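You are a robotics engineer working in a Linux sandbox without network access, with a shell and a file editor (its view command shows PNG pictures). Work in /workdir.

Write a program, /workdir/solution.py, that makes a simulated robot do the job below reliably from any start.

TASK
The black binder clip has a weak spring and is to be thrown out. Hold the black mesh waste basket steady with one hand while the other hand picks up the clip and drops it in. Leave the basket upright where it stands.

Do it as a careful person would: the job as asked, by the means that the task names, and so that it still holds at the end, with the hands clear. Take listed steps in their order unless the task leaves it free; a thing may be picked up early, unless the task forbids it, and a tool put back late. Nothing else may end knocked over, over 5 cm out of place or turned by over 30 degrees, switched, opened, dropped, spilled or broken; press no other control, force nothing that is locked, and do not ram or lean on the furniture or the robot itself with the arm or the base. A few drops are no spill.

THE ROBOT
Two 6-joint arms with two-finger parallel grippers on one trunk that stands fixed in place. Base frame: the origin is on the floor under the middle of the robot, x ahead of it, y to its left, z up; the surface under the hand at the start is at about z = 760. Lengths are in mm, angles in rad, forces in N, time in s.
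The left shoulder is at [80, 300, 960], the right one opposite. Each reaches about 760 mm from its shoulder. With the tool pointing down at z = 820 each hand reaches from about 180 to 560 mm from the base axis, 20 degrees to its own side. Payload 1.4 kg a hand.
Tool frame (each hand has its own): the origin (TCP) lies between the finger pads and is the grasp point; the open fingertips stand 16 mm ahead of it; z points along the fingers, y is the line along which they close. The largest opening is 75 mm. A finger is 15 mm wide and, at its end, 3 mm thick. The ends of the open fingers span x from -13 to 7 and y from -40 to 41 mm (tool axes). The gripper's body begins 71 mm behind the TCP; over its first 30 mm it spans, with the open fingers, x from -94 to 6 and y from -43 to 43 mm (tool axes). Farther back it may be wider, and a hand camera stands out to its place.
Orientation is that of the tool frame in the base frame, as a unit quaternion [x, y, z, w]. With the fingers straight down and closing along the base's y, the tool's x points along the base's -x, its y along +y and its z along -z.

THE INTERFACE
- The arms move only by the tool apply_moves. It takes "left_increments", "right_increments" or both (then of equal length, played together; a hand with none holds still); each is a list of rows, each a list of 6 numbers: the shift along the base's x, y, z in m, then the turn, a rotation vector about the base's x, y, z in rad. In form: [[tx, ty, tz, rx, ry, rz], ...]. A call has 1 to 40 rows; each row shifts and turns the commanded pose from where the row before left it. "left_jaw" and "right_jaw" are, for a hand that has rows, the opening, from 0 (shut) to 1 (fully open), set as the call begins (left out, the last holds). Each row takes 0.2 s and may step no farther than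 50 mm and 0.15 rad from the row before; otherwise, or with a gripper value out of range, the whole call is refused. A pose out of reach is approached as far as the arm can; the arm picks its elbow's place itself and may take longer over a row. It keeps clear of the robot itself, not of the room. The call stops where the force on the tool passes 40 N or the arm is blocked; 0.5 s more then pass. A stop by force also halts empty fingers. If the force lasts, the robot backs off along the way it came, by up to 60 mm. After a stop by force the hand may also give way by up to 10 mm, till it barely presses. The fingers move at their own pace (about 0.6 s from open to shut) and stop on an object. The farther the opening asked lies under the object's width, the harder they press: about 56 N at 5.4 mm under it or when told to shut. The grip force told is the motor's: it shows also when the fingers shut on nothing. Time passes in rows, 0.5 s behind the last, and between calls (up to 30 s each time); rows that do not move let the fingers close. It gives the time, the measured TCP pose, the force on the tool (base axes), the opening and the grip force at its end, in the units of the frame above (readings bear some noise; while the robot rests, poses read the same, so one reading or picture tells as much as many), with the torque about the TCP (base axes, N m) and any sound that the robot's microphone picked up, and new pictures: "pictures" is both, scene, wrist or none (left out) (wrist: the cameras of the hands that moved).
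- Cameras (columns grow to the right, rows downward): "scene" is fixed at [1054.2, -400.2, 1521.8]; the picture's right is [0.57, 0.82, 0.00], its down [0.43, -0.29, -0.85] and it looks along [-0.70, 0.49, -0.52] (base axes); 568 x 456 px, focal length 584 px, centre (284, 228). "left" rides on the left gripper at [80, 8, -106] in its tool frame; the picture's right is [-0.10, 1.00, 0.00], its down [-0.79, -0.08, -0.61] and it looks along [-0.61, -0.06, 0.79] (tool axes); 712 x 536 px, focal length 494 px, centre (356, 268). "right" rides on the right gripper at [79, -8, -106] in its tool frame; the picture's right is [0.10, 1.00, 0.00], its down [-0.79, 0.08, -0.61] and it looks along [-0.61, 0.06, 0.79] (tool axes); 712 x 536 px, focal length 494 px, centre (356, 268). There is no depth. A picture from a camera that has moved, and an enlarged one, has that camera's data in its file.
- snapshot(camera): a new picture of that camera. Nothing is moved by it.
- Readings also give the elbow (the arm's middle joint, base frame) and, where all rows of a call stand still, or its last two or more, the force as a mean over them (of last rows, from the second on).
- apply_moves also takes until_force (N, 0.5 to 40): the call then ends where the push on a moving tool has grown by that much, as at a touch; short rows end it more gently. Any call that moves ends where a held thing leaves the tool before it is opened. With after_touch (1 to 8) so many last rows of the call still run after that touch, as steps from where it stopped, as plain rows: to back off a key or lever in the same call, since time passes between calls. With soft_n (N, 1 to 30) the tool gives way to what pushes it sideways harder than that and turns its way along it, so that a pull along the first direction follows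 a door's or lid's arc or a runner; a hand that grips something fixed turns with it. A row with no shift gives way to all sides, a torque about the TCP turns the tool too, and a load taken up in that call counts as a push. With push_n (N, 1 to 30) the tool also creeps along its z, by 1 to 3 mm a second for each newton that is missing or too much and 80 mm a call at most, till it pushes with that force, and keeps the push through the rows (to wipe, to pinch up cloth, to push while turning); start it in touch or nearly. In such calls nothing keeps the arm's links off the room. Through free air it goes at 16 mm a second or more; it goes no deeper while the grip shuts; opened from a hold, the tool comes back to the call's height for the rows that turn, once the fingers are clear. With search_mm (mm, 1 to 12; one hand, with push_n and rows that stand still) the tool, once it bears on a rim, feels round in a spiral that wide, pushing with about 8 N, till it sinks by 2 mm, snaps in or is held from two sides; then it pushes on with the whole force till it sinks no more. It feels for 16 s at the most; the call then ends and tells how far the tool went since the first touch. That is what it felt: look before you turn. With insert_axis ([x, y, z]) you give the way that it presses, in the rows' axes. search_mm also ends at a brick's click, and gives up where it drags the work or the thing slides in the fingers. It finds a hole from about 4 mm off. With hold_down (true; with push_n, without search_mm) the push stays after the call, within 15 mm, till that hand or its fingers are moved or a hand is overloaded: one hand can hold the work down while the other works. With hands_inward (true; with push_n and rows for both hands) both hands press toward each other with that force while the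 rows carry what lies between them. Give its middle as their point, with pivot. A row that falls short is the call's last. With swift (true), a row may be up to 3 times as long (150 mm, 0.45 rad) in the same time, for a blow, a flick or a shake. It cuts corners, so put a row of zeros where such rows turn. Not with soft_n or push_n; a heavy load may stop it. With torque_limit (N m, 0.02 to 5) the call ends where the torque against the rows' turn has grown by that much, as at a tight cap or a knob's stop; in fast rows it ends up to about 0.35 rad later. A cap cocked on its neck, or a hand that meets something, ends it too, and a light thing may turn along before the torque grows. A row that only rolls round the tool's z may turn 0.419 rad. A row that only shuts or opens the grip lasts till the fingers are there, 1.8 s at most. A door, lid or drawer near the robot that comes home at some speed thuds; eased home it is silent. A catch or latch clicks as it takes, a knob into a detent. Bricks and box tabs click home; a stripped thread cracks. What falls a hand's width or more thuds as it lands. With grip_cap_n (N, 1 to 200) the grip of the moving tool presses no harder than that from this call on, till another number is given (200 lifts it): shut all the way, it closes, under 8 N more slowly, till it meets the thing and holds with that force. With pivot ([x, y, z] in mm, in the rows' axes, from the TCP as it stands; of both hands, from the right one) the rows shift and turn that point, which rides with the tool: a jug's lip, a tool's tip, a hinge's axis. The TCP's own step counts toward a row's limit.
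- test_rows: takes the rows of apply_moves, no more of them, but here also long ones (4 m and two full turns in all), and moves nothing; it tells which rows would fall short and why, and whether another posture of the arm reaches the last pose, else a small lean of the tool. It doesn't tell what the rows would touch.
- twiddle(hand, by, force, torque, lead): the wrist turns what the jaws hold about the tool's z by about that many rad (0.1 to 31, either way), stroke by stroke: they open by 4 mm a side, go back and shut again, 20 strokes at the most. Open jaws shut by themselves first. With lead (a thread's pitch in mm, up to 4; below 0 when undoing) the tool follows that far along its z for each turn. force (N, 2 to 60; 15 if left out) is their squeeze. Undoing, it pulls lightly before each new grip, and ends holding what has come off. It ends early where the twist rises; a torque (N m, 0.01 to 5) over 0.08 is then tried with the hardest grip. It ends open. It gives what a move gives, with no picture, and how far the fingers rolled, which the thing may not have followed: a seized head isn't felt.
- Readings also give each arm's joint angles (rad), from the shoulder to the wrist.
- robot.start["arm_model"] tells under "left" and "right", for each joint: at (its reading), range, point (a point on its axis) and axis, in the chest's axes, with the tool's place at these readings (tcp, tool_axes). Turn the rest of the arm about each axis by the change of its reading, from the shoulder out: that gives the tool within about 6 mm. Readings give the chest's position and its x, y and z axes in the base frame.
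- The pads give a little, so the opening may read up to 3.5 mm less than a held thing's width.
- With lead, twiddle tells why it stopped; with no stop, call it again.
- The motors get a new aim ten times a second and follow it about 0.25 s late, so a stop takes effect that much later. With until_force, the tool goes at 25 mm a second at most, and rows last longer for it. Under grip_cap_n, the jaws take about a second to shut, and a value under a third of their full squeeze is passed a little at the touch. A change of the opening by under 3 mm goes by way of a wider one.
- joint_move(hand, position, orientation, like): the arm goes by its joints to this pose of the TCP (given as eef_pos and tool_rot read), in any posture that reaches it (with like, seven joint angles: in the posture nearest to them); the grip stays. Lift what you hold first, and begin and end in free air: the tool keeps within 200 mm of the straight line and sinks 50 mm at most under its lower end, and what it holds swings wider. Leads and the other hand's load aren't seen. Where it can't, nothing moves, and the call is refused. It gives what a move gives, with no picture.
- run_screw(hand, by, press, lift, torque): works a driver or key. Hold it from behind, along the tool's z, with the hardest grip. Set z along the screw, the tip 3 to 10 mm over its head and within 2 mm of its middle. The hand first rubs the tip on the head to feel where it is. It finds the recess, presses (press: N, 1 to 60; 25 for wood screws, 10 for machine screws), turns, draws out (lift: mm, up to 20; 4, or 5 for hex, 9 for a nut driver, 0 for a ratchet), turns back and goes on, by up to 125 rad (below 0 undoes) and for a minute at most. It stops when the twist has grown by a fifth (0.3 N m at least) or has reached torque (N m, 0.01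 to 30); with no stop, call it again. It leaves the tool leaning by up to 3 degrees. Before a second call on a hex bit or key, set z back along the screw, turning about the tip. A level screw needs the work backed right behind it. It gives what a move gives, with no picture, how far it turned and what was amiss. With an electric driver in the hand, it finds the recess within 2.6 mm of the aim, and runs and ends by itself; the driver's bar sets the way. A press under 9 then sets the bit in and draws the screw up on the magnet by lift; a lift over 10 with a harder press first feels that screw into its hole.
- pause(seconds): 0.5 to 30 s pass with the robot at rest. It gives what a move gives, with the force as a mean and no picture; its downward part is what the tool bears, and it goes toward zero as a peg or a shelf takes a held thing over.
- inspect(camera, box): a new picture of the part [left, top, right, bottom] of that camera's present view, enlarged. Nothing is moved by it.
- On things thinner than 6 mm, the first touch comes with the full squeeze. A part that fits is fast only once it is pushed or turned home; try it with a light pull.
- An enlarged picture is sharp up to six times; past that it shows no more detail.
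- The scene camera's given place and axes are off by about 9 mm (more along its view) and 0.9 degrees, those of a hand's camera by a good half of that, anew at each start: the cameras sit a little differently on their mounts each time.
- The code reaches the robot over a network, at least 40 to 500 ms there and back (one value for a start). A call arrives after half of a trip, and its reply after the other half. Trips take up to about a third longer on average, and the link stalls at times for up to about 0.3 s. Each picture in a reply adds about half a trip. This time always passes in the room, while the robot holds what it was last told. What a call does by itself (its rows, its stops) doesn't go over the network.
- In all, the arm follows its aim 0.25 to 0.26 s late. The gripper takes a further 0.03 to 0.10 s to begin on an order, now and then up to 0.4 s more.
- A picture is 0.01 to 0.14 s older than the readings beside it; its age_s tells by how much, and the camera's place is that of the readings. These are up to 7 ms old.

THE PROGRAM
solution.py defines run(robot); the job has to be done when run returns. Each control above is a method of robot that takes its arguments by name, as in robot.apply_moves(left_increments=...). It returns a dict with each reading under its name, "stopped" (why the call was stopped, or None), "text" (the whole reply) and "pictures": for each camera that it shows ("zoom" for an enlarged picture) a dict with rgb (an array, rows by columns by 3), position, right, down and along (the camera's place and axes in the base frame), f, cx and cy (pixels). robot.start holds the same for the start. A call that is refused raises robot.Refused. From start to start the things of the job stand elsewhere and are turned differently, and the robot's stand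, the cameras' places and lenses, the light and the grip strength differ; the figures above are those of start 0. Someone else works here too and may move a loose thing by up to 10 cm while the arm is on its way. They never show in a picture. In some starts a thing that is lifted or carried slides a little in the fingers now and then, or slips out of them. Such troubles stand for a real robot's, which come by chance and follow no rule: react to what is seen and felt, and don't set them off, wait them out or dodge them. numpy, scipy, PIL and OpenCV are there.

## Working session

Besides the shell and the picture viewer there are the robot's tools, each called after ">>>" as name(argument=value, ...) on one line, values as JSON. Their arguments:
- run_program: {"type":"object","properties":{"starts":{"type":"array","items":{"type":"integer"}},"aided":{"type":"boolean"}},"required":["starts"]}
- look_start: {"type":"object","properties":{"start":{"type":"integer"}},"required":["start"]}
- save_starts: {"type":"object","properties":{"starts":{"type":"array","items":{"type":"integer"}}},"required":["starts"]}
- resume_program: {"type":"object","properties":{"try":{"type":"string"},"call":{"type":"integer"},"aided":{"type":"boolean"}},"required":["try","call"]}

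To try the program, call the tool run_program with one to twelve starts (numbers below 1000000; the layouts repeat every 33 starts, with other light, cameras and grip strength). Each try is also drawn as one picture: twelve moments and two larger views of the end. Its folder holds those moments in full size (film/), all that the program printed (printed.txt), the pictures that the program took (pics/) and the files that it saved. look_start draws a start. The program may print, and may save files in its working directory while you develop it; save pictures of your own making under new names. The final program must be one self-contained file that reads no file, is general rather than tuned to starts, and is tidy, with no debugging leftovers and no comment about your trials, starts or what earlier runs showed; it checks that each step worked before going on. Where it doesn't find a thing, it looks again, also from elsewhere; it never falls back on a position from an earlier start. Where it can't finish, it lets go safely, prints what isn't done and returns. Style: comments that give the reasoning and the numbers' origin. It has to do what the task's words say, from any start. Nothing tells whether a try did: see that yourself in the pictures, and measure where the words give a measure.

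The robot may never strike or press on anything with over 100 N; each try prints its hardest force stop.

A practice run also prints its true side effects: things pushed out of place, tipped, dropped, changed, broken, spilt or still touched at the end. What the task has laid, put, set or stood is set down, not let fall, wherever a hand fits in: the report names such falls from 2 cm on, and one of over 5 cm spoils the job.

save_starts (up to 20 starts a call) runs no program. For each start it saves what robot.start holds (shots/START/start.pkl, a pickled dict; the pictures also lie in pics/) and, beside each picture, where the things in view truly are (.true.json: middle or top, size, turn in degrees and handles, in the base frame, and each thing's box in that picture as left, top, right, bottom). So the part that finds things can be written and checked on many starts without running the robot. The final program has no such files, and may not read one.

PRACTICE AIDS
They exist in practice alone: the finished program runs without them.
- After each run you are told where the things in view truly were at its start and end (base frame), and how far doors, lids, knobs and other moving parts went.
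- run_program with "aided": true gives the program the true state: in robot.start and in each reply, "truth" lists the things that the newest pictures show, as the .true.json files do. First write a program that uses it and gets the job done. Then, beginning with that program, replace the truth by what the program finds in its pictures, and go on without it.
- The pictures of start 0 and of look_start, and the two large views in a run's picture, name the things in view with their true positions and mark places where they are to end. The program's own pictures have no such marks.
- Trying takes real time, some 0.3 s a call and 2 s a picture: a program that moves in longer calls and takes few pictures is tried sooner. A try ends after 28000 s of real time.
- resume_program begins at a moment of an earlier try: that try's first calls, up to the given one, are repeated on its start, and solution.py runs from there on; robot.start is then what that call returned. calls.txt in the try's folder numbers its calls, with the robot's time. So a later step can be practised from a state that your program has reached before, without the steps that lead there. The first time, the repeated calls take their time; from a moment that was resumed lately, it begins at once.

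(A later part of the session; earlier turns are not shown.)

```bash
cd /workdir && wc -l dev/*.py | tail -40 && cat dev/a_head.py dev/b_arm.py dev/c_poses.py
```

```text
   100 dev/e1_basket.py
   145 dev/e2_clip.py
   178 dev/e_old.py
   178 dev/e_things.py
     7 dev/ed.py
   127 dev/f_hand.py
   363 dev/g_job.py
    34 dev/lib.py
     9 dev/show.py
    10 dev/t1.py
    19 dev/t10.py
    25 dev/t11.py
    34 dev/t12.py
     5 dev/t13.py
    37 dev/t14.py
    13 dev/t15.py
    10 dev/t16.py
    13 dev/t17.py
    14 dev/t18.py
    15 dev/t19.py
     8 dev/t2.py
    17 dev/t20.py
    21 dev/t21.py
    15 dev/t22.py
    17 dev/t23.py
    19 dev/t25.py
    20 dev/t26.py
    20 dev/t27.py
    17 dev/t3.py
    18 dev/t4.py
    24 dev/t5.py
    32 dev/t6.py
     8 dev/t7.py
    15 dev/t8.py
     5 dev/t9.py
    11 dev/util.py
    42 dev/x_aided.py
     1 dev/x_len.py
    14 dev/x_slip.py
  2228 total
"""Hold the mesh waste basket by its rim with one hand; pick up the binder clip
with the other and drop it in.

The scene camera tells roughly where both things are. The joints are soft, so
the last centimetres are steered by each hand's own camera, which is first
calibrated on the fingertips that it sees. Lengths are in mm, angles in rad.
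"""
from collections import namedtuple
from functools import partial
from itertools import product

import cv2
import numpy as np
from scipy import ndimage
from scipy.spatial.transform import Rotation, Slerp

UP = np.array([0.0, 0.0, 1.0])

# The surface is given as z = 760; both things stand on a 3 mm mat.
DESK_Z = 763.0

# The basket, measured in enlarged pictures: a mesh cone under a solid band.
BASKET_HEIGHT = 290.0
RIM_RADIUS = 130.0
FOOT_RADIUS = 108.0
RIM_Z = DESK_Z + BASKET_HEIGHT

MAX_GAP = 75.0


class Trouble(Exception):
    """A step failed in a way that the program cannot put right."""


def unit(v):
    return v / np.linalg.norm(v, axis=-1, keepdims=True)


def level(azimuth):
    """Horizontal unit vectors at these azimuths."""
    azimuth = np.asarray(azimuth, float)
    return np.stack([np.cos(azimuth), np.sin(azimuth), np.zeros_like(azimuth)], -1)


def grid(*axes):
    """Every combination of the axes' values, as one flat array per axis."""
    return [a.ravel() for a in np.meshgrid(*axes, indexing="ij")]


def tool_axes(closing, tilt, cant=0.0):
    """Tool orientations whose fingers close along the azimuth `closing`.

    The fingers point down, then swing by `tilt` about the closing line, away
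    from the camera's side; `cant` raises one end of the closing line.
    """
    tilt, cant = np.asarray(tilt)[..., None], np.asarray(cant)[..., None]
    y = level(closing) * np.cos(cant) + UP * np.sin(cant)
    down = level(closing) * np.sin(cant) - UP * np.cos(cant)
    z = down * np.cos(tilt) + level(np.asarray(closing) - np.pi / 2) * np.sin(tilt)
    return np.stack([np.cross(y, z), y, z], -1)
# ---------------------------------------------------------------- kinematics

class Arm:
    """Closed-form kinematics of one arm, built from the robot's own arm model.

    A posture is six angles: the azimuth of the arm's plane, the downward pitch
    of the upper arm, of the forearm and of the wrist link in that plane, the
    tool's bend out of the plane, and its roll.
    """

    def __init__(self, model, chest):
        joints = [0, 1, 3, 4, 5, 6]          # the third of the seven readings is a dummy
        point = np.array(model["point"])[joints] + chest
        axis = np.array(model["axis"])[joints]
        tcp = np.array(model["tcp"]) + chest
        axes = np.array(model["tool_axes"]).T
        wrist = point[4] + axis[4] * ((point[5] - point[4]) @ axis[4])
        self.foot = np.append(point[0, :2], point[1, 2])
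        self.shoulder_offset = np.linalg.norm(point[1] - self.foot)
        self.links = np.linalg.norm(np.diff([*point[1:4], wrist], axis=0), axis=1)
        self.wrist_in_tool = axes.T @ (wrist - tcp)

        # Carry each joint's range over to the posture's own angles.
        posture = self.solve(tcp, axes)[0]
        side = level(posture[0] + np.pi / 2)
        own_axis = [UP, side, side, side, self.frames(posture)[3], axes[:, 2]]
        sense = np.sign(np.sum(axis * own_axis, axis=1))
        travel = np.array(model["range"])[joints] - np.array(model["at"])[joints, None]
        self.limits = np.sort(self.joints(posture)[:, None] + sense[:, None] * travel, axis=1)

    @staticmethod
    def joints(posture):
        """Each joint's own angle: pitches count from the link before."""
        angles = np.array(posture)
        angles[..., 2:4] = np.diff(posture[..., 1:4], axis=-1)
        return angles

    def margin(self, posture):
        """How far the nearest joint is from its end."""
        angles = self.joints(posture)
        return np.minimum(angles - self.limits[:, 0], self.limits[:, 1] - angles).min(-1)

    def frames(self, posture):
        """Elbow, forearm's end, wrist, the bend joint's axis, TCP and tool axes."""
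        out, side = level(posture[..., 0]), level(posture[..., 0] + np.pi / 2)
        cos, sin = np.cos(posture)[..., None], np.sin(posture)[..., None]
        upper, fore, last = (out * cos[..., i, :] - UP * sin[..., i, :] for i in (1, 2, 3))
        elbow = self.foot + out * self.shoulder_offset + upper * self.links[0]
        end = elbow + fore * self.links[1]
        wrist = end + last * self.links[2]
        front = np.cross(last, side)
        z = last * cos[..., 4, :] + side * sin[..., 4, :]
        x = -front * cos[..., 5, :] - np.cross(z, front) * sin[..., 5, :]
        axes = np.stack([x, np.cross(z, x), z], -1)
        return elbow, end, wrist, front, wrist - axes @ self.wrist_in_tool, axes

    def solve(self, tcp, axes):
        """Elbow-up postures for these poses, and the reach that is left over."""
        wrist = tcp + axes @ self.wrist_in_tool - self.foot
        azimuth = np.arctan2(wrist[..., 1], wrist[..., 0])
        out, side = level(azimuth), level(azimuth + np.pi / 2)
        x, z = axes[..., 0], axes[..., 2]
        pitch = np.arctan2(-z[..., 2], np.sum(z * out, -1))
        bend = np.arcsin(np.clip(np.sum(z * side, -1), -1, 1))
        front = out * np.sin(pitch)[..., None] + UP * np.cos(pitch)[..., None]
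        roll = np.arctan2(-np.sum(x * np.cross(z, front), -1), -np.sum(x * front, -1))
        a, b, c = self.links
        ahead = np.sum(wrist * out, -1) - self.shoulder_offset - c * np.cos(pitch)
        above = wrist[..., 2] + c * np.sin(pitch)
        span = np.hypot(ahead, above)
        line = np.arctan2(-above, ahead)
        upper = line - np.arccos(np.clip((a * a + span ** 2 - b * b) / (2 * a * span), -1, 1))
        fore = line + np.arccos(np.clip((b * b + span ** 2 - a * a) / (2 * b * span), -1, 1))
        return np.stack([azimuth, upper, fore, pitch, bend, roll], -1), a + b - span

    def balls(self, posture, gap):
        """Centres and radii of balls that cover the hand and the arm.

        The first six are the fingers. Sizes are from the robot's description
        and from pictures of it, rounded up.
        """
        elbow, end, wrist, front, tcp, axes = self.frames(posture)
        half = gap / 2
        hand = np.array(
            [[-1, s * (half + 2), 8, 8] for s in (-1, 1)]
            + [[-11, s * (half + 5), -18, 19] for s in (-1, 1)]
            + [[-22, s * (half + 12), -48, 31] for s in (-1, 1)]
            + [[x, y, -76, 22] for x in (-20, -74) for y in (-28, 28)]        # slide
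            + [[-43, 0, -110, 36], [-43, 0, -155, 36]]                        # motors
            + [[40, 0, -110, 14], [87, 0, -116, 24]])                         # camera
        centres = tcp[..., None, :] + np.einsum("...ij,kj->...ki", axes, hand[:, :3])
        links = [wrist + 70 * front] + [end + t * (elbow - end) for t in (0, 0.25, 0.5, 0.75, 1)]
        radii = np.concatenate([hand[:, 3], [45, 48, 42, 42, 42, 52]])
        return np.concatenate([centres, np.stack(links, -2)], -2), radii


# ------------------------------------------------------------ room and paths

def basket_distance(points, rim):
    """Distance of points from the basket's wall; `rim` is the middle of its mouth."""
    offset = points - rim
    outward = np.hypot(offset[..., 0], offset[..., 1]) - RIM_RADIUS
    wall = np.array([FOOT_RADIUS - RIM_RADIUS, -BASKET_HEIGHT])
    along = np.clip((outward * wall[0] + offset[..., 2] * wall[1]) / (wall @ wall), 0, 1)
    return np.hypot(outward - along * wall[0], offset[..., 2] - along * wall[1])


def trunk_distance(points):
    """Distance from the beam that carries the shoulders (measured in pictures)."""
    outside = np.abs(points - [55.0, 0.0, 850.0]) - [120.0, 415.0, 45.0]
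    return np.linalg.norm(np.maximum(outside, 0), axis=-1)


def clearance(centres, radii, rim, other_arm, floor):
    """Free space round each ball: to the basket, trunk, other arm and a floor height."""
    other_centres, other_radii = other_arm
    squares = ((centres ** 2).sum(-1)[..., None] + (other_centres ** 2).sum(-1)
               - 2 * centres @ other_centres.T)
    to_arm = (np.sqrt(np.maximum(squares, 0)) - other_radii).min(-1)
    nearest = np.minimum.reduce([basket_distance(centres, rim), trunk_distance(centres),
                                 to_arm, centres[..., 2] - floor])
    return nearest - radii


def near_line(room, start, goal):
    """Narrow a measure of room to a lane along the line from start to goal, seen from above.

    That line stays over the desk, where a clip that slips can be fetched again.
    """
    way = (goal - start)[:2]

    def lane(centres, radii):
        offset = centres[..., :2, :2].mean(-2) - start[:2]
        aside = offset - np.clip(offset @ way / (way @ way + 1), 0, 1)[..., None] * way
        width = 65 - 0.3 * np.linalg.norm(aside, axis=-1)     # cramped from 33 mm aside on
        return np.minimum(room(centres, radii), width[..., None])

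    return lane


def curve(start, knots, goal, samples):
    """Postures along cubic Bezier curves; `knots` holds the two inner control points."""
    t = np.linspace(0, 1, samples)[:, None]
    return ((1 - t) ** 3 * start + 3 * t * (1 - t) ** 2 * knots[..., :1, :]
            + 3 * t * t * (1 - t) * knots[..., 1:, :] + t ** 3 * goal)


def plan_path(arm, start, goal, gap, room):
    """A short, smooth path of postures that keeps away from what `room` measures.

    The control points are found by the cross-entropy method. 55 mm is the room
    sought: the scene camera's error and the arm's sag together, with some over.
    """
    def cost(knots):
        postures = curve(start, knots, goal, 28)
        centres, radii = arm.balls(postures, gap)
        step = np.linalg.norm(np.diff(centres, axis=1), axis=-1).mean(-1)
        tight = np.maximum(0, 55 - room(centres, radii).min(-1)) / 15
        strain = np.maximum(0, 0.12 - arm.margin(postures)) / 0.02
        stretch = np.maximum(0, 0.3 - arm.joints(postures)[..., 2]) / 0.05
        weight = 1 + tight ** 3 + strain ** 2 + stretch ** 2
        return (step * (weight[:, 1:] + weight[:, :-1])).sum(-1)

    random = np.random.default_rng(0)
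    best = start + np.array([[1 / 3], [2 / 3]]) * (goal - start)
    mean, spread = best, np.full(best.shape, min(0.45, np.abs(goal - start).max()))
    for _ in range(14):
        knots = mean + spread * random.standard_normal((160, *best.shape))
        knots[0], knots[1] = best, mean
        elite = knots[np.argsort(cost(knots))[:16]]
        best, mean, spread = elite[0], elite.mean(0), 0.75 * elite.std(0) + 0.25 * spread
    return curve(start, best, goal, 200)
# ------------------------------------------------------------ choice of poses

# Each choice scores a grid of candidates and takes the cheapest. Every term of a cost is a
# deviation over the amount of it that is thought harmless, squared.

# The rim is pinched at the middle of its band, 10 mm under its top.
HOLD_RADIUS = 126.5
HOLD_DEPTH = 10.0
HOLD_HOVER = 80.0            # clears the rim by more than the scene camera's error and the sag

# Over the clip the fingertips stay well above its 17 mm while the camera checks.
CLIP_HOVER = 35.0


# A way to pinch the clip: the tool's axes, the opening, and the step from the
# middle of the clip's body to the middle between the fingers.
Grasp = namedtuple("Grasp", "axes gap offset")


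def shortfall(value, wanted, scale):
    """Penalty that grows with the square of what `value` lacks."""
    return (np.maximum(0, wanted - value) / scale) ** 2


def reach_cost(arm, tcp, axes):
    """Postures for these poses and a cost for being near the arm's limits.

    Some reach and joint travel must be left for the corrections by camera, and
    in the last few mm of its reach the elbow is too straight to hold the hand.
    """
    posture, spare = arm.solve(tcp, axes)
    margin = arm.margin(posture)
    cost = shortfall(spare, 25, 10) + shortfall(spare, 15, 3) + shortfall(margin, 0.2, 0.08)
    return posture, np.where((spare > 6) & (margin > 0.03), cost, np.inf)


def choose_hold(arm, rim, clip, other_arm):
    """Where and how to pinch the rim: its azimuth round the basket and the tool's axes.

    The fingers close across the wall and lean along it, as the wrist cannot
    point straight down at this height. The side away from the clip is best.
    """
    azimuth, tilt, sense = grid(np.radians(np.arange(0, 360, 4)),
                                np.radians(np.arange(10, 71, 5)), [0, 1])
    axes = tool_axes(azimuth + np.pi * sense, tilt)
    tcp = rim + level(azimuth) * HOLD_RADIUS - UP * HOLD_DEPTH
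    posture, cost = reach_cost(arm, tcp, axes)
    cost += reach_cost(arm, tcp + UP * HOLD_HOVER, axes)[1]
    room = clearance(*arm.balls(posture, MAX_GAP), rim, other_arm, DESK_Z)
    cost += shortfall(room[:, 6:].min(-1), 25, 8) + (tilt / 0.7) ** 2 + (posture[:, 4] / 0.5) ** 2
    cost += 1.5 * level(azimuth) @ unit((clip - rim) * [1, 1, 0])
    best = np.argmin(cost)
    if not np.isfinite(cost[best]):
        raise Trouble("the basket's rim is out of reach")
    return azimuth[best], axes[best]


def grasp_point(spot, grasp):
    """The TCP for a grasp of the clip at `spot`, with the lowest fingertip 1 mm over the desk.

    The ends of the fingers stand 16 mm ahead of the TCP and span x = -4.4 to 6.7.
    The pinch is centred 5 mm behind them.
    """
    x, y, z = np.moveaxis(grasp.axes[..., 2, :], -1, 0)
    lowest = np.minimum(-4.4 * x, 6.7 * x) - np.abs(y) * grasp.gap / 2 + 16 * z
    return spot + grasp.offset - 11 * grasp.axes[..., 2] * [1, 1, 0] + UP * (1 - lowest)[..., None]


def look_point(tcp, axes):
    """A TCP short of a grasp's, from which the hand's camera sees the clip.

    It then shows just over the fingertips, 60 mm from the picture's upper edge.
    """
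    return tcp + axes @ [25, 0, -120]


def choose_grasp(arm, present_axes, clip, rim, other_arm):
    """The best way to pinch the clip across its two ends.

    Far from the shoulder the tool has to lean, and may have to close askew;
    the light clip then turns square as the fingers meet it. The last resort is
    to pinch it lengthwise, from its back to the tip of its handles.
    """
    skew, sense, tilt, cant = grid(np.radians([*range(-35, 36, 5), 90]), [0, 1],
                                   np.radians(np.arange(-39, 55, 3)),
                                   np.radians(np.arange(-15, 16, 3)))
    axes = tool_axes(clip.yaw + skew + np.pi * sense, tilt, cant)
    first, last = clip_span(clip.rest, skew)
    # 11 mm spare at each side take up the arm's lag.
    grasps = Grasp(axes, last - first + 22, level(clip.yaw + skew) * (first + last)[:, None] / 2)
    cost = np.minimum((skew / 0.25) ** 2, 15) + (cant / 0.11) ** 2 + (tilt / 0.6) ** 2
    cost -= 0.5 * axes[..., 1] @ present_axes[:, 1]          # of two equal ways, the nearer
    points = grasp_point(clip.spot, grasps)
    for tcp in look_point(points, axes), points + UP * CLIP_HOVER, points:
        posture, strain = reach_cost(arm, tcp, axes)
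        centres, radii = arm.balls(posture, 60)
        room = clearance(centres, radii, rim, other_arm, -np.inf).min(-1)
        cost += 0.5 * (strain + shortfall(room, 35, 8))
        cost[room < 4] = np.inf
    height = (centres[..., 2] - radii - clip.spot[2])[:, 6:].min(-1)
    cost += shortfall(height, 35, 20) + shortfall(height, 8, 4)
    cost[height < -4] = np.inf                               # the balls are 4 mm oversize
    best = np.argmin(cost)
    log('grasp', np.degrees([skew[best],tilt[best],cant[best]]), f'gap {grasps.gap[best]:.0f} room {room[best]:.0f} height {height[best]:.0f} spare {arm.solve(points[best],axes[best])[1]:.0f} cost {cost[best]:.1f}') #DBG
    if not np.isfinite(cost[best]):
        raise Trouble("the clip lies where the hand cannot reach it")
    return Grasp(*(part[best] for part in grasps))


def choose_survey(arm, target, rim, other_arm):
    """A pose from which the hand's camera overlooks the desk round `target`, or None."""
    closing, tilt, far = grid(np.radians(np.arange(0, 360, 15)), np.radians(np.arange(-30, 46, 15)),
                              [290, 340, 390])
    axes = tool_axes(closing, tilt)
    # The target shows above the fingertips, on a line 24 degrees off the tool's z.
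    eye = target - far[:, None] * (axes @ [-np.sin(0.42), 0, np.cos(0.42)])
    tcp = eye - axes @ [80, 0, -106]
    posture, cost = reach_cost(arm, tcp, axes)
    room = clearance(*arm.balls(posture, MAX_GAP), rim, other_arm, DESK_Z + 70).min(-1)
    sight = basket_distance(eye + np.linspace(0, 1, 12)[:, None, None] * (target - eye), rim).min(0)
    cost += shortfall(room, 50, 8) + shortfall(sight, 50, 15)
    cost += (tilt / 0.4) ** 2 + ((far - 390) / 80) ** 2
    cost[room < 25] = np.inf
    best = np.argmin(cost)
    return (tcp[best], axes[best]) if np.isfinite(cost[best]) else None


def choose_drop(arm, rim, other_arm):
    """A pose low over the basket's mouth, with the closing line level so the clip falls free."""
    steps = np.arange(-60, 61, 20)
    dx, dy, rise, closing, tilt = grid(steps, steps, np.arange(0, 161, 20),
                                       np.radians(np.arange(0, 360, 20)),
                                       np.radians(np.arange(20, 81, 10)))
    tcp = rim + np.stack([dx, dy, rise], -1)
    axes = tool_axes(closing, tilt)
    posture, cost = reach_cost(arm, tcp, axes)
    usable = np.isfinite(cost) & (np.hypot(dx, dy) < 75)
    if not usable.any():
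        raise Trouble("the basket's mouth is out of reach")
    tcp, axes, posture, cost = tcp[usable], axes[usable], posture[usable], cost[usable]
    room = clearance(*arm.balls(posture, 50), rim, other_arm, DESK_Z).min(-1)
    cost += shortfall(room, 40, 8) + (posture[:, 4] / 0.5) ** 2 + (1 + axes[:, 2, 2]) ** 2 * 2
    cost += (((tcp - rim) / [35, 35, 60]) ** 2).sum(-1)
    best = np.argmin(cost)
    log('drop', tcp[best] - rim, f'room {room[best]:.0f} cost {cost[best]:.1f}') #DBG
    return tcp[best], axes[best]


def choose_retreat(arm, tcp, axes, rim, other_arm):
    """A TCP, up and toward the robot, that leaves a hand's width round the hand."""
    shifts = np.stack(grid(range(-120, 1, 30), range(-120, 121, 30), range(0, 91, 30)), -1)
    posture, cost = reach_cost(arm, tcp + shifts, np.broadcast_to(axes, (len(shifts), 3, 3)))
    room = clearance(*arm.balls(posture, MAX_GAP), rim, other_arm, DESK_Z).min(-1)
    cost += shortfall(room, 100, 15) + ((shifts / 100) ** 2).sum(-1)
    return tcp + shifts[np.argmin(cost)] if np.isfinite(cost).any() else tcp
```

```bash
cd /workdir && cat dev/d_view.py dev/e1_basket.py dev/e2_clip.py
```

```text
# -------------------------------------------------------------------- vision

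class View:
    """A picture with its camera. Brightness is kept as a logarithm, so that
    contrasts are ratios and do not depend on the light or the exposure."""

    def __init__(self, picture):
        self.position = np.array(picture["position"], float)
        self.basis = np.array([picture[k] for k in ("right", "down", "along")], float)
        self.f = picture["f"]
        self.centre = np.array([picture["cx"], picture["cy"]]) - 0.5
        self.grey = picture["rgb"].astype(np.float32).mean(-1)
        self.open = np.ones(self.grey.shape, np.float32)      # 0 where the own hand is
        self.blurs, self.fields = {}, {}
        self.picture = picture #DBG

    def project(self, points):
        """Pixels of points, and the pixels per mm there."""
        local = (points - self.position) @ self.basis.T
        scale = self.f / np.maximum(local[..., 2], 1e-3)
        return self.centre + local[..., :2] * scale[..., None], scale

    def box(self, point, radius):
        """The part of the picture that shows `radius` mm round a point; a sixth of it at least."""
        pixel, scale = self.project(point)
        size = np.array(self.grey.shape[::-1])
        half = size / 2 * np.clip(2 * radius * scale / size[1], 1 / 6, 1)
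        pixel = np.clip(pixel, half, size - half)
        return [int(edge) for edge in (*(pixel - half), *(pixel + half))]

    def shade(self, blur):
        if blur not in self.blurs:
            self.blurs[blur] = np.log(cv2.GaussianBlur(self.grey, (0, 0), blur) + 8)
        return self.blurs[blur]

    def edges(self, reach):
        """Sharp edges, counted alike however strong, spread over `reach` pixels.

        Two channels point to the brighter side. Two more hold twice that angle,
        so that the two sides of a wire add up instead of cancelling.
        """
        if reach not in self.fields:
            shade = np.log(cv2.GaussianBlur(self.grey, (0, 0), 1.2) + 40)     # 40 mutes dark grain
            dx, dy = (cv2.Sobel(shade, cv2.CV_32F, *order) for order in ((1, 0), (0, 1)))
            thin = cv2.Canny(*np.int16([1000 * dx, 1000 * dy]), 200, 200, L2gradient=True) > 0
            # Shadows' borders stay under a slope of 0.25; the clip's outline passes 0.6.
            strength = np.clip((np.hypot(dx, dy) - 0.25) / 0.35, 0, 1) * thin * self.open
            angle = np.arctan2(dy, dx)
            field = np.dstack([strength * f(n * angle) for n in (1, 2) for f in (np.cos, np.sin)])
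            self.fields[reach] = cv2.GaussianBlur(field, (0, 0), reach) * reach * np.sqrt(2 * np.pi)
        return self.fields[reach]

    @staticmethod
    def sample(image, pixels, border=cv2.BORDER_REPLICATE):
        flat = np.clip(pixels, -9, 9999).astype(np.float32).reshape(-1, 2)
        padded = np.resize(flat, (len(flat) // 1024 + 1, 1024, 2))
        values = cv2.remap(image, padded, None, cv2.INTER_LINEAR, borderMode=border)
        channels = image.shape[2:]
        return values.reshape(-1, *channels)[:len(flat)].reshape(pixels.shape[:-1] + channels)

    def sees(self, pixels):
        """1 for pixels inside the picture and not behind the own hand, else 0."""
        return self.sample(self.open, pixels, cv2.BORDER_CONSTANT)

    def contrast(self, pixels, normals, reach):
        """How much brighter it is `reach` pixels along the normals than against them."""
        shade = self.shade(reach / 2)
        return (self.sample(shade, pixels + reach * normals)
                - self.sample(shade, pixels - reach * normals))


def turn_left(vectors):
    """Unit normals of directions in a picture."""
    normals = np.stack([vectors[..., 1], -vectors[..., 0]], -1)
    return normals / (np.linalg.norm(normals, axis=-1, keepdims=True) + 1e-9)


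def climb(score, starts, spread, reaches, count, rounds=5):
    """Maximise score(candidates, reach) from each start; returns the best candidate and its score.

    The search is the cross-entropy method, from coarse to fine reaches.
    """
    tops = []
    for best in np.array(starts, float):
        random = np.random.default_rng(0)
        shape = np.diag(np.asarray(spread, float) ** 2)
        for reach in np.repeat(reaches, rounds).tolist():
            tries = random.multivariate_normal(best, shape, count)
            tries[0] = best
            elite = tries[np.argsort(-score(tries, reach))[:count // 8]]
            shape = 0.35 * shape + 0.65 * (elite - best).T @ (elite - best) / len(elite)
            best = elite[:5].mean(0)
        tops.append(best)
    scores = score(np.array(tops), reaches[-1])
    return tops[np.argmax(scores)], scores.max()


def peaks(scores, spacing, count):
    """Flat indices of the highest local maxima of a gridded score."""
    top = np.flatnonzero(scores == ndimage.maximum_filter(scores, spacing))
    return top[np.argsort(-scores.ravel()[top])[:count]]


# The outline of a finger's end as its hand's camera sees it: tool x, distance
# outward from the gripping face, tool z. Fitted to pictures of the fingers.
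FINGER_OUTLINE = np.array([[-30.5, 0, -20], [-4.4, 0, 16], [6.7, 0, 16], [6.7, 3, 16],
                           [5.6, 7.4, -5], [6.6, 13.3, -25]])


def finger_score(view, tcp, axes, gap, shifts, reach):
    """How well the fingers' outline fits if the camera sits `shifts` off its given place."""
    total = 0
    for side in (-1, 1):
        corners = (FINGER_OUTLINE + [0, gap / 2, 0]) * [1, side, 1]
        corners = view.project(tcp + (corners - shifts[:, None]) @ axes.T)[0]
        edges = np.diff(corners, axis=1)[:, :, None]
        pixels = corners[:, :-1, None] + edges * np.linspace(0.05, 0.95, 10)[:, None]
        contrast = view.contrast(pixels, side * turn_left(edges), reach)
        # The fingers are dark, but the carpet and the basket can be darker.
        evidence = np.abs(np.tanh(contrast / 0.3).mean(-1) + 0.1) - 0.1
        total = total + evidence @ [2, 1, 0.7, 1.5, 1.5] / 13.4
    return total


def find_camera_shift(sightings):
    """A hand camera's true place less its given one (tool axes), from views of its fingers."""
    def score(shifts, reach):
        fit = np.mean([finger_score(*sighting, shifts, reach) for sighting in sightings], axis=0)
        return fit - 0.01 * ((shifts / 5) ** 2).sum(-1)      # mounts differ by about 5 mm

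    steps = np.arange(-14, 15, 2.0)
    shifts = np.stack(grid(steps, steps, steps), -1)
    starts = shifts[peaks(score(shifts, 5).reshape(3 * [len(steps)]), 3, 3)]
    return climb(score, starts, [1.5] * 3, (3, 1.5), 80)[0]


def mask_hand(view, tcp, axes, gap):
    """Mark the part of a hand camera's view that its own fingers and their slide cover."""
    foot = [[-55, 0, -55], [-55, 32, -55], [7, 32, -55], [7, 0, -55]]
    finger = np.vstack([FINGER_OUTLINE, foot]) + [0, gap / 2, 0]
    slide = np.stack(grid([-94, -35], [-70, 70], [-55, -70]), -1)
    for part in finger, finger * [1, -1, 1], slide:
        pixels = view.project(tcp + part @ axes.T)[0]
        cv2.fillConvexPoly(view.open, cv2.convexHull(pixels.astype(np.int32)), 0)
    view.open = cv2.erode(view.open, np.ones((7, 7)))
# ---------------------------------------------------------------- the basket

# The solid band that forms the rim, fitted to close pictures of it.
BAND_WIDTH = 6.5
BAND_HEIGHT = 12.5


def leaning(tilts):
    """Rotation matrices for small turns about the base's x and y."""
    return Rotation.from_rotvec(np.pad(tilts, ((0, 0), (0, 1)))).as_matrix()


def band_outline(view, rims, turns, count):
    """The band's two edges as points, outward normals and visible lengths; and its middle line."""
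    ring = level(np.arange(count) * 2 * np.pi / count)
    section = np.stack(grid([RIM_RADIUS, RIM_RADIUS - BAND_WIDTH], [0, -BAND_HEIGHT]), -1)
    corners = ring[:, None] * section[:, :1] + UP * section[:, 1:]
    pixels = view.project(rims[:, None] + corners.reshape(-1, 3) @ turns.transpose(0, 2, 1))[0]
    pixels = pixels.reshape(len(rims), count, 4, 2)
    middle = pixels.mean(2)
    normals = turn_left(np.roll(middle, -1, 1) - np.roll(middle, 1, 1))
    across = (pixels * normals[:, :, None]).sum(-1)
    eye = np.einsum("ni,nij->nj", view.position - rims, turns)[:, None]
    edges = []
    for side in (1, -1):
        outermost = (side * across).argmax(-1)
        line = np.take_along_axis(pixels, outermost[..., None, None], 2)[:, :, 0]
        # Seen edge-on, the near and the far arc overlap. A line of sight cuts
        # the ring's cylinder twice; the edge shows if the other cut misses the band.
        sight = corners[np.arange(count), outermost] - eye
        power = (eye[..., :2] ** 2).sum(-1) - (RIM_RADIUS - BAND_WIDTH / 2) ** 2
        other_cut = power / (sight[..., :2] ** 2).sum(-1)
        height = eye[..., 2] + other_cut * sight[..., 2]
        clear = np.abs(height + BAND_HEIGHT / 2) > BAND_HEIGHT / 2 - 1
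        steps = np.roll(line, -1, 1) - line
        points = line + steps / 2
        lengths = np.minimum(np.linalg.norm(steps, axis=-1), 60) * clear * view.sees(points)
        edges.append((points, side * turn_left(steps), lengths))
    return edges, middle


def rim_score(view, rims, turns, reach, count):
    """Evidence for a rim: a plain band between two unbroken edges.

    Contrast is averaged along short arcs before its sign is dropped, which
    cancels the mesh's own texture and allows a lighter or darker background.
    """
    edges, middle = band_outline(view, rims, turns, count)
    shade = view.sample(view.shade(1.0), middle)
    rough = np.tanh(np.abs(shade - np.roll(shade, 1, 1)) / 0.25)
    rough += 2 * np.maximum(0, shade - np.log(120))        # too light for black paint
    evidence, length = 0, 100.0            # a short piece of outline proves little
    for points, normals, lengths in edges:
        contrast = np.tanh(view.contrast(points, normals, reach) / 0.3) * lengths
        arcs = contrast.reshape(len(rims), -1, 4).sum(-1)
        evidence = evidence + np.abs(arcs).sum(-1) - 0.5 * (rough * lengths).sum(-1)
        length = length + lengths.sum(-1)
    return evidence / length


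def search_rim(view, centre, radius):
    """The middle of the basket's mouth near `centre` in a scene picture, and the fit's quality."""
    def score(places, reach):
        rims = places + UP * RIM_Z
        # The floor of the basket is a solid black disc, though an arm may hide most of it.
        floor = view.project(rims[:, None] - UP * (BASKET_HEIGHT - 10)
                             + 0.7 * FOOT_RADIUS * level(np.arange(12) * np.pi / 6))[0]
        darkest = np.percentile(view.sample(view.shade(2.0), floor) * view.sees(floor), 25, axis=-1)
        return (rim_score(view, rims, leaning(0 * rims[:, :2]), reach, 96)
                - 0.5 * np.maximum(0, darkest - np.log(70)) - 0.015 * (places[:, 2] / 15) ** 2)

    steps = np.arange(-radius, radius + 1, 5.0)
    places = np.stack(grid(centre[0] + steps, centre[1] + steps, [0]), -1)
    scores = np.array([score(row, 2) for row in np.split(places, len(steps))])
    place = climb(score, places[peaks(scores, 7, 6)], [3, 3, 6], (2, 1.2), 64)[0]
    # The camera's place is least sure along its view, so other distances are tried as well.
    starts = place + np.arange(-40, 41, 20)[:, None] * unit(place + UP * RIM_Z - view.position)
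    place, quality = climb(score, starts, [3, 3, 6], (2, 1.2), 64)
    return place + UP * RIM_Z, quality


def fit_rim(sightings, rim):
    """Where the rim is for a hand whose camera took these (view, TCP) pairs, near the guess `rim`.

    The hand leans up to 6 degrees off its readings, so the rim seems to lean
    about the TCP; that lean is fitted too. The guess is good to about 15 mm.
    """
    def score(values, reach):
        turns = leaning(values[:, 3:])
        rims = rim + values[:, :3]
        fits = [rim_score(view, tcp + np.einsum("nij,nj->ni", turns, rims - tcp), turns, reach, 128)
                for view, tcp in sightings]
        return np.mean(fits, 0) - 0.004 * ((values / [15, 15, 8, 0.05, 0.05]) ** 2).sum(-1)

    xs, zs = np.arange(-30, 31, 6.0), np.arange(-12, 13, 6.0)
    values = np.stack(grid(xs, xs, zs, [0], [0]), -1)
    starts = values[peaks(score(values, 10).reshape(len(xs), len(xs), -1), 3, 4)]
    best, quality = climb(score, starts, [5, 5, 4, 0.03, 0.03], (10, 6, 4, 2), 64, 6)
    INFO['lean'] = best[3:] #DBG
    return rim + best[:3], quality
# ------------------------------------------------------------------ the clip

# The clip's black body is sheet steel, 32 mm wide along its own x. Its section
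# (y toward the wire handles) is a wedge between two flat leaves; fitted to
# enlarged pictures. Each sheet joins two corners.
CLIP_WIDTH = 32.0
CLIP_CORNERS = np.array([[-10, -7.1], [-8.3, 8.2], [-2.4, -8], [7.1, 6.7], [11.7, -1.3]])
CLIP_SHEETS = np.array([[0, 1], [0, 2], [1, 3], [0, 4], [1, 4]])

# The two wire handles lie one on the other: a loop that sticks out of the mouth.
CLIP_HANDLE = np.array([[-5.3, 16, -1.9], [-5.6, 36, -4.7], [-3, 39.7, -5.3],
                        [3, 39.7, -5.3], [5.6, 36, -4.7], [5.3, 16, -1.9]])

# The ways it can lie (flat, upside down, on its back, on one end): the turn
# from its own axes, and the height of the body's middle.
RESTS = [(np.eye(3), 8.0),
         (Rotation.from_euler("xy", [6, 180], degrees=True).as_matrix(), 7.5),
         (Rotation.from_euler("x", 96, degrees=True).as_matrix(), 9.0),
         (Rotation.from_euler("y", 90, degrees=True).as_matrix(), 16.0)]

# A sighting: the point on the desk under the body, its yaw, its rest and the fit's quality.
Clip = namedtuple("Clip", "spot yaw rest quality")
ANY_YAW = np.arange(24) * np.pi / 12


def pieces(lines):
    """Middles and spans of pieces, about 4 mm long, of straight lines."""
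    marks = [np.linspace(a, b, int(np.linalg.norm(b - a) / 4) + 2) for a, b in lines]
    return (np.vstack([(m[1:] + m[:-1]) / 2 for m in marks]),
            np.vstack([m[1:] - m[:-1] for m in marks]))


CLIP_ENDS = [np.insert(CLIP_CORNERS, 0, side * CLIP_WIDTH / 2, axis=1) for side in (-1, 1)]
CLIP_EDGES = pieces([*zip(*CLIP_ENDS), *CLIP_ENDS[0][CLIP_SHEETS], *CLIP_ENDS[1][CLIP_SHEETS]])
CLIP_WIRES = pieces(zip(CLIP_HANDLE, CLIP_HANDLE[1:]))


def clip_span(rest, skews):
    """Where the clip begins and ends for fingers that close at these angles to its own x.

    Only what lies in their lane counts: their 15 mm and 5 mm more at each side.
    """
    points = np.vstack([CLIP_EDGES[0], CLIP_WIRES[0]]) @ RESTS[rest][0].T
    in_lane = np.abs(level(skews + np.pi / 2) @ points.T) < 12.5
    along = level(skews) @ points.T * in_lane
    return along.min(-1), along.max(-1)


def meets_clip(eye, sights):
    """Whether lines of sight from `eye` (the clip's own axes) pass through one of its sheets."""
    x, y, z = np.moveaxis(sights, -1, 0)
    hit = False
    for first, last in CLIP_CORNERS[CLIP_SHEETS]:
        (dy, dz), (oy, oz) = last - first, np.moveaxis(first - eye[..., 1:], -1, 0)
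        slant = y * dz - z * dy + 1e-9
        share, reach = (oy * z - oz * y) / slant, (oy * dz - oz * dy) / slant
        between_ends = np.abs(eye[..., 0] + reach * x) <= CLIP_WIDTH / 2
        hit = hit | (between_ends & (np.abs(share - 0.5) <= 0.5))
    return hit


def clip_outline(view, poses, rest):
    """Pixels, normals and visible lengths of the body's outline, then of the wires.

    A pose is the point on the desk under the body, its yaw and the camera's lean.
    """
    turn, height = RESTS[rest]
    yaw = Rotation.from_rotvec(poses[:, 3:4] * UP).as_matrix()
    to_base = (leaning(poses[:, 4:6]) @ yaw @ turn).transpose(0, 2, 1)
    middle = poses[:, None, :3] + UP * height
    eye = (view.position - middle) @ to_base.transpose(0, 2, 1)
    for points, spans in (CLIP_EDGES, CLIP_WIRES):
        sights = points - eye
        aside = np.cross(unit(sights), spans)
        lengths = np.linalg.norm(aside, axis=-1) + 1e-9
        aside /= lengths[..., None]
        left, right = meets_clip(eye, sights - aside), meets_clip(eye, sights + aside)
        # An edge is on the outline where steel lies on just one side of it.
        lengths *= left ^ right if points is CLIP_EDGES[0] else ~(left | right)
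        pixels = view.project(middle + points @ to_base)[0]
        along = view.project(middle + (points + 0.1 * spans) @ to_base)[0] - pixels
        yield pixels, turn_left(along) * np.where(left, -1, 1)[..., None], lengths


def clip_score(view, poses, rest, reach):
    """The share that shows of the body's outline (dark inside) and of the fainter wires."""
    (pixels, normals, lengths), (wires, across, wire_lengths) = clip_outline(view, poses, rest)
    field = view.edges(reach)
    body = (view.sample(field, pixels, cv2.BORDER_CONSTANT)[..., :2] * normals).sum(-1)
    x, y = np.moveaxis(across, -1, 0)
    doubled = view.sample(field, wires, cv2.BORDER_CONSTANT)
    wire = doubled[..., 2] * (x * x - y * y) + doubled[..., 3] * 2 * x * y
    weights = np.hstack([lengths, 0.4 * wire_lengths])
    return (np.tanh(1.5 * np.hstack([body, wire])) * weights).sum(-1) / weights.sum(-1)


def dark_spots(view, centre, radius, count):
    """Places on the desk near `centre` that show a clip-sized dark patch in light surroundings."""
    steps = np.arange(-radius, radius + 1, 4.0)
    offsets = np.stack(grid(steps, steps, [0]), -1)
    spots = np.append(centre[:2], DESK_Z) + offsets
    pixels, scale = view.project(spots + UP * 8)
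    ring = level(np.arange(16) * np.pi / 8)[:, :2] * scale[:, None, None]
    shade = view.shade(1.0)
    inside = view.sample(shade, pixels[:, None] + 5 * ring).mean(-1)
    outside = np.percentile(view.sample(shade, pixels[:, None] + 26 * ring), 30, axis=-1)
    scores = (outside - inside) * view.sees(pixels) * (scale < 12)
    scores *= np.linalg.norm(offsets, axis=1) < radius
    scores = ndimage.gaussian_filter(scores.reshape(len(steps), -1), 1.0)
    return [spots[k] for k in peaks(scores, 9, count) if scores.flat[k] > 0.25]


def fit_clip(view, spot, doubt, yaws, rest):
    """The best fit within about `doubt` mm of `spot`, near one of these yaws."""
    scale = view.project(spot)[1]
    reaches = [max(round(mm * scale), 1.5) for mm in (2, 1, 0.5)]
    ray = unit(spot + UP * 8 - view.position)
    frame = np.array([unit(np.cross(ray, UP)), unit(np.cross(np.cross(ray, UP), ray)), ray])

    def score(values, reach):           # places count across and along the line of sight
        poses = np.column_stack([spot + values[:, :3] @ frame, values[:, 3:]])
        turned = np.abs(values[:, 3:4] - yaws).min(-1)
        prior = (((values[:, :3] / doubt) ** 2).sum(-1) + ((poses[:, 2] - DESK_Z) / 10) ** 2
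                 + (turned / 0.12) ** 2 + ((values[:, 4:] / 0.05) ** 2).sum(-1))
        return clip_score(view, poses, rest, reach) - 0.006 * prior

    # With the yaw known, there is time for a wider search.
    span, depths = (doubt, [0]) if len(yaws) > 1 else (2.5 * doubt, [-doubt, 0, doubt])
    across = np.arange(-span, span + 1, 3.0)
    values = np.stack(grid(across, across, depths, yaws, [0], [0]), -1)
    scores = score(values, reaches[0]).reshape(len(across), len(across), len(depths), -1)
    spread = [2, 2, 0.7 * doubt, 0.1, 0.03, 0.03]
    best, quality = climb(score, values[peaks(scores, 3, 3)], spread, reaches, 64, 6)
    INFO['clip lean'] = best[4:] #DBG
    return Clip(spot + best[:3] @ frame, best[3], rest, quality)


def mark_down_open_sides(view, clip):
    """Lower a fit's quality unless it is lighter all round; a dark stripe fits on two sides."""
    pose = np.array([[*clip.spot, clip.yaw, 0, 0]])
    pixels, normals, lengths = (part[0] for part in next(clip_outline(view, pose, clip.rest)))
    contrast = np.tanh(view.contrast(pixels, normals, 2 * view.project(clip.spot)[1]) / 0.5)
    facing = np.maximum(0, level(np.arange(8) * np.pi / 4)[:, :2] @ normals.T) ** 2 * lengths
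    weakest = np.min(facing @ contrast / facing.sum(-1))       # over 0.3 if the clip lies free
    return clip._replace(quality=clip.quality - 0.6 * max(0, 0.3 - weakest))
```

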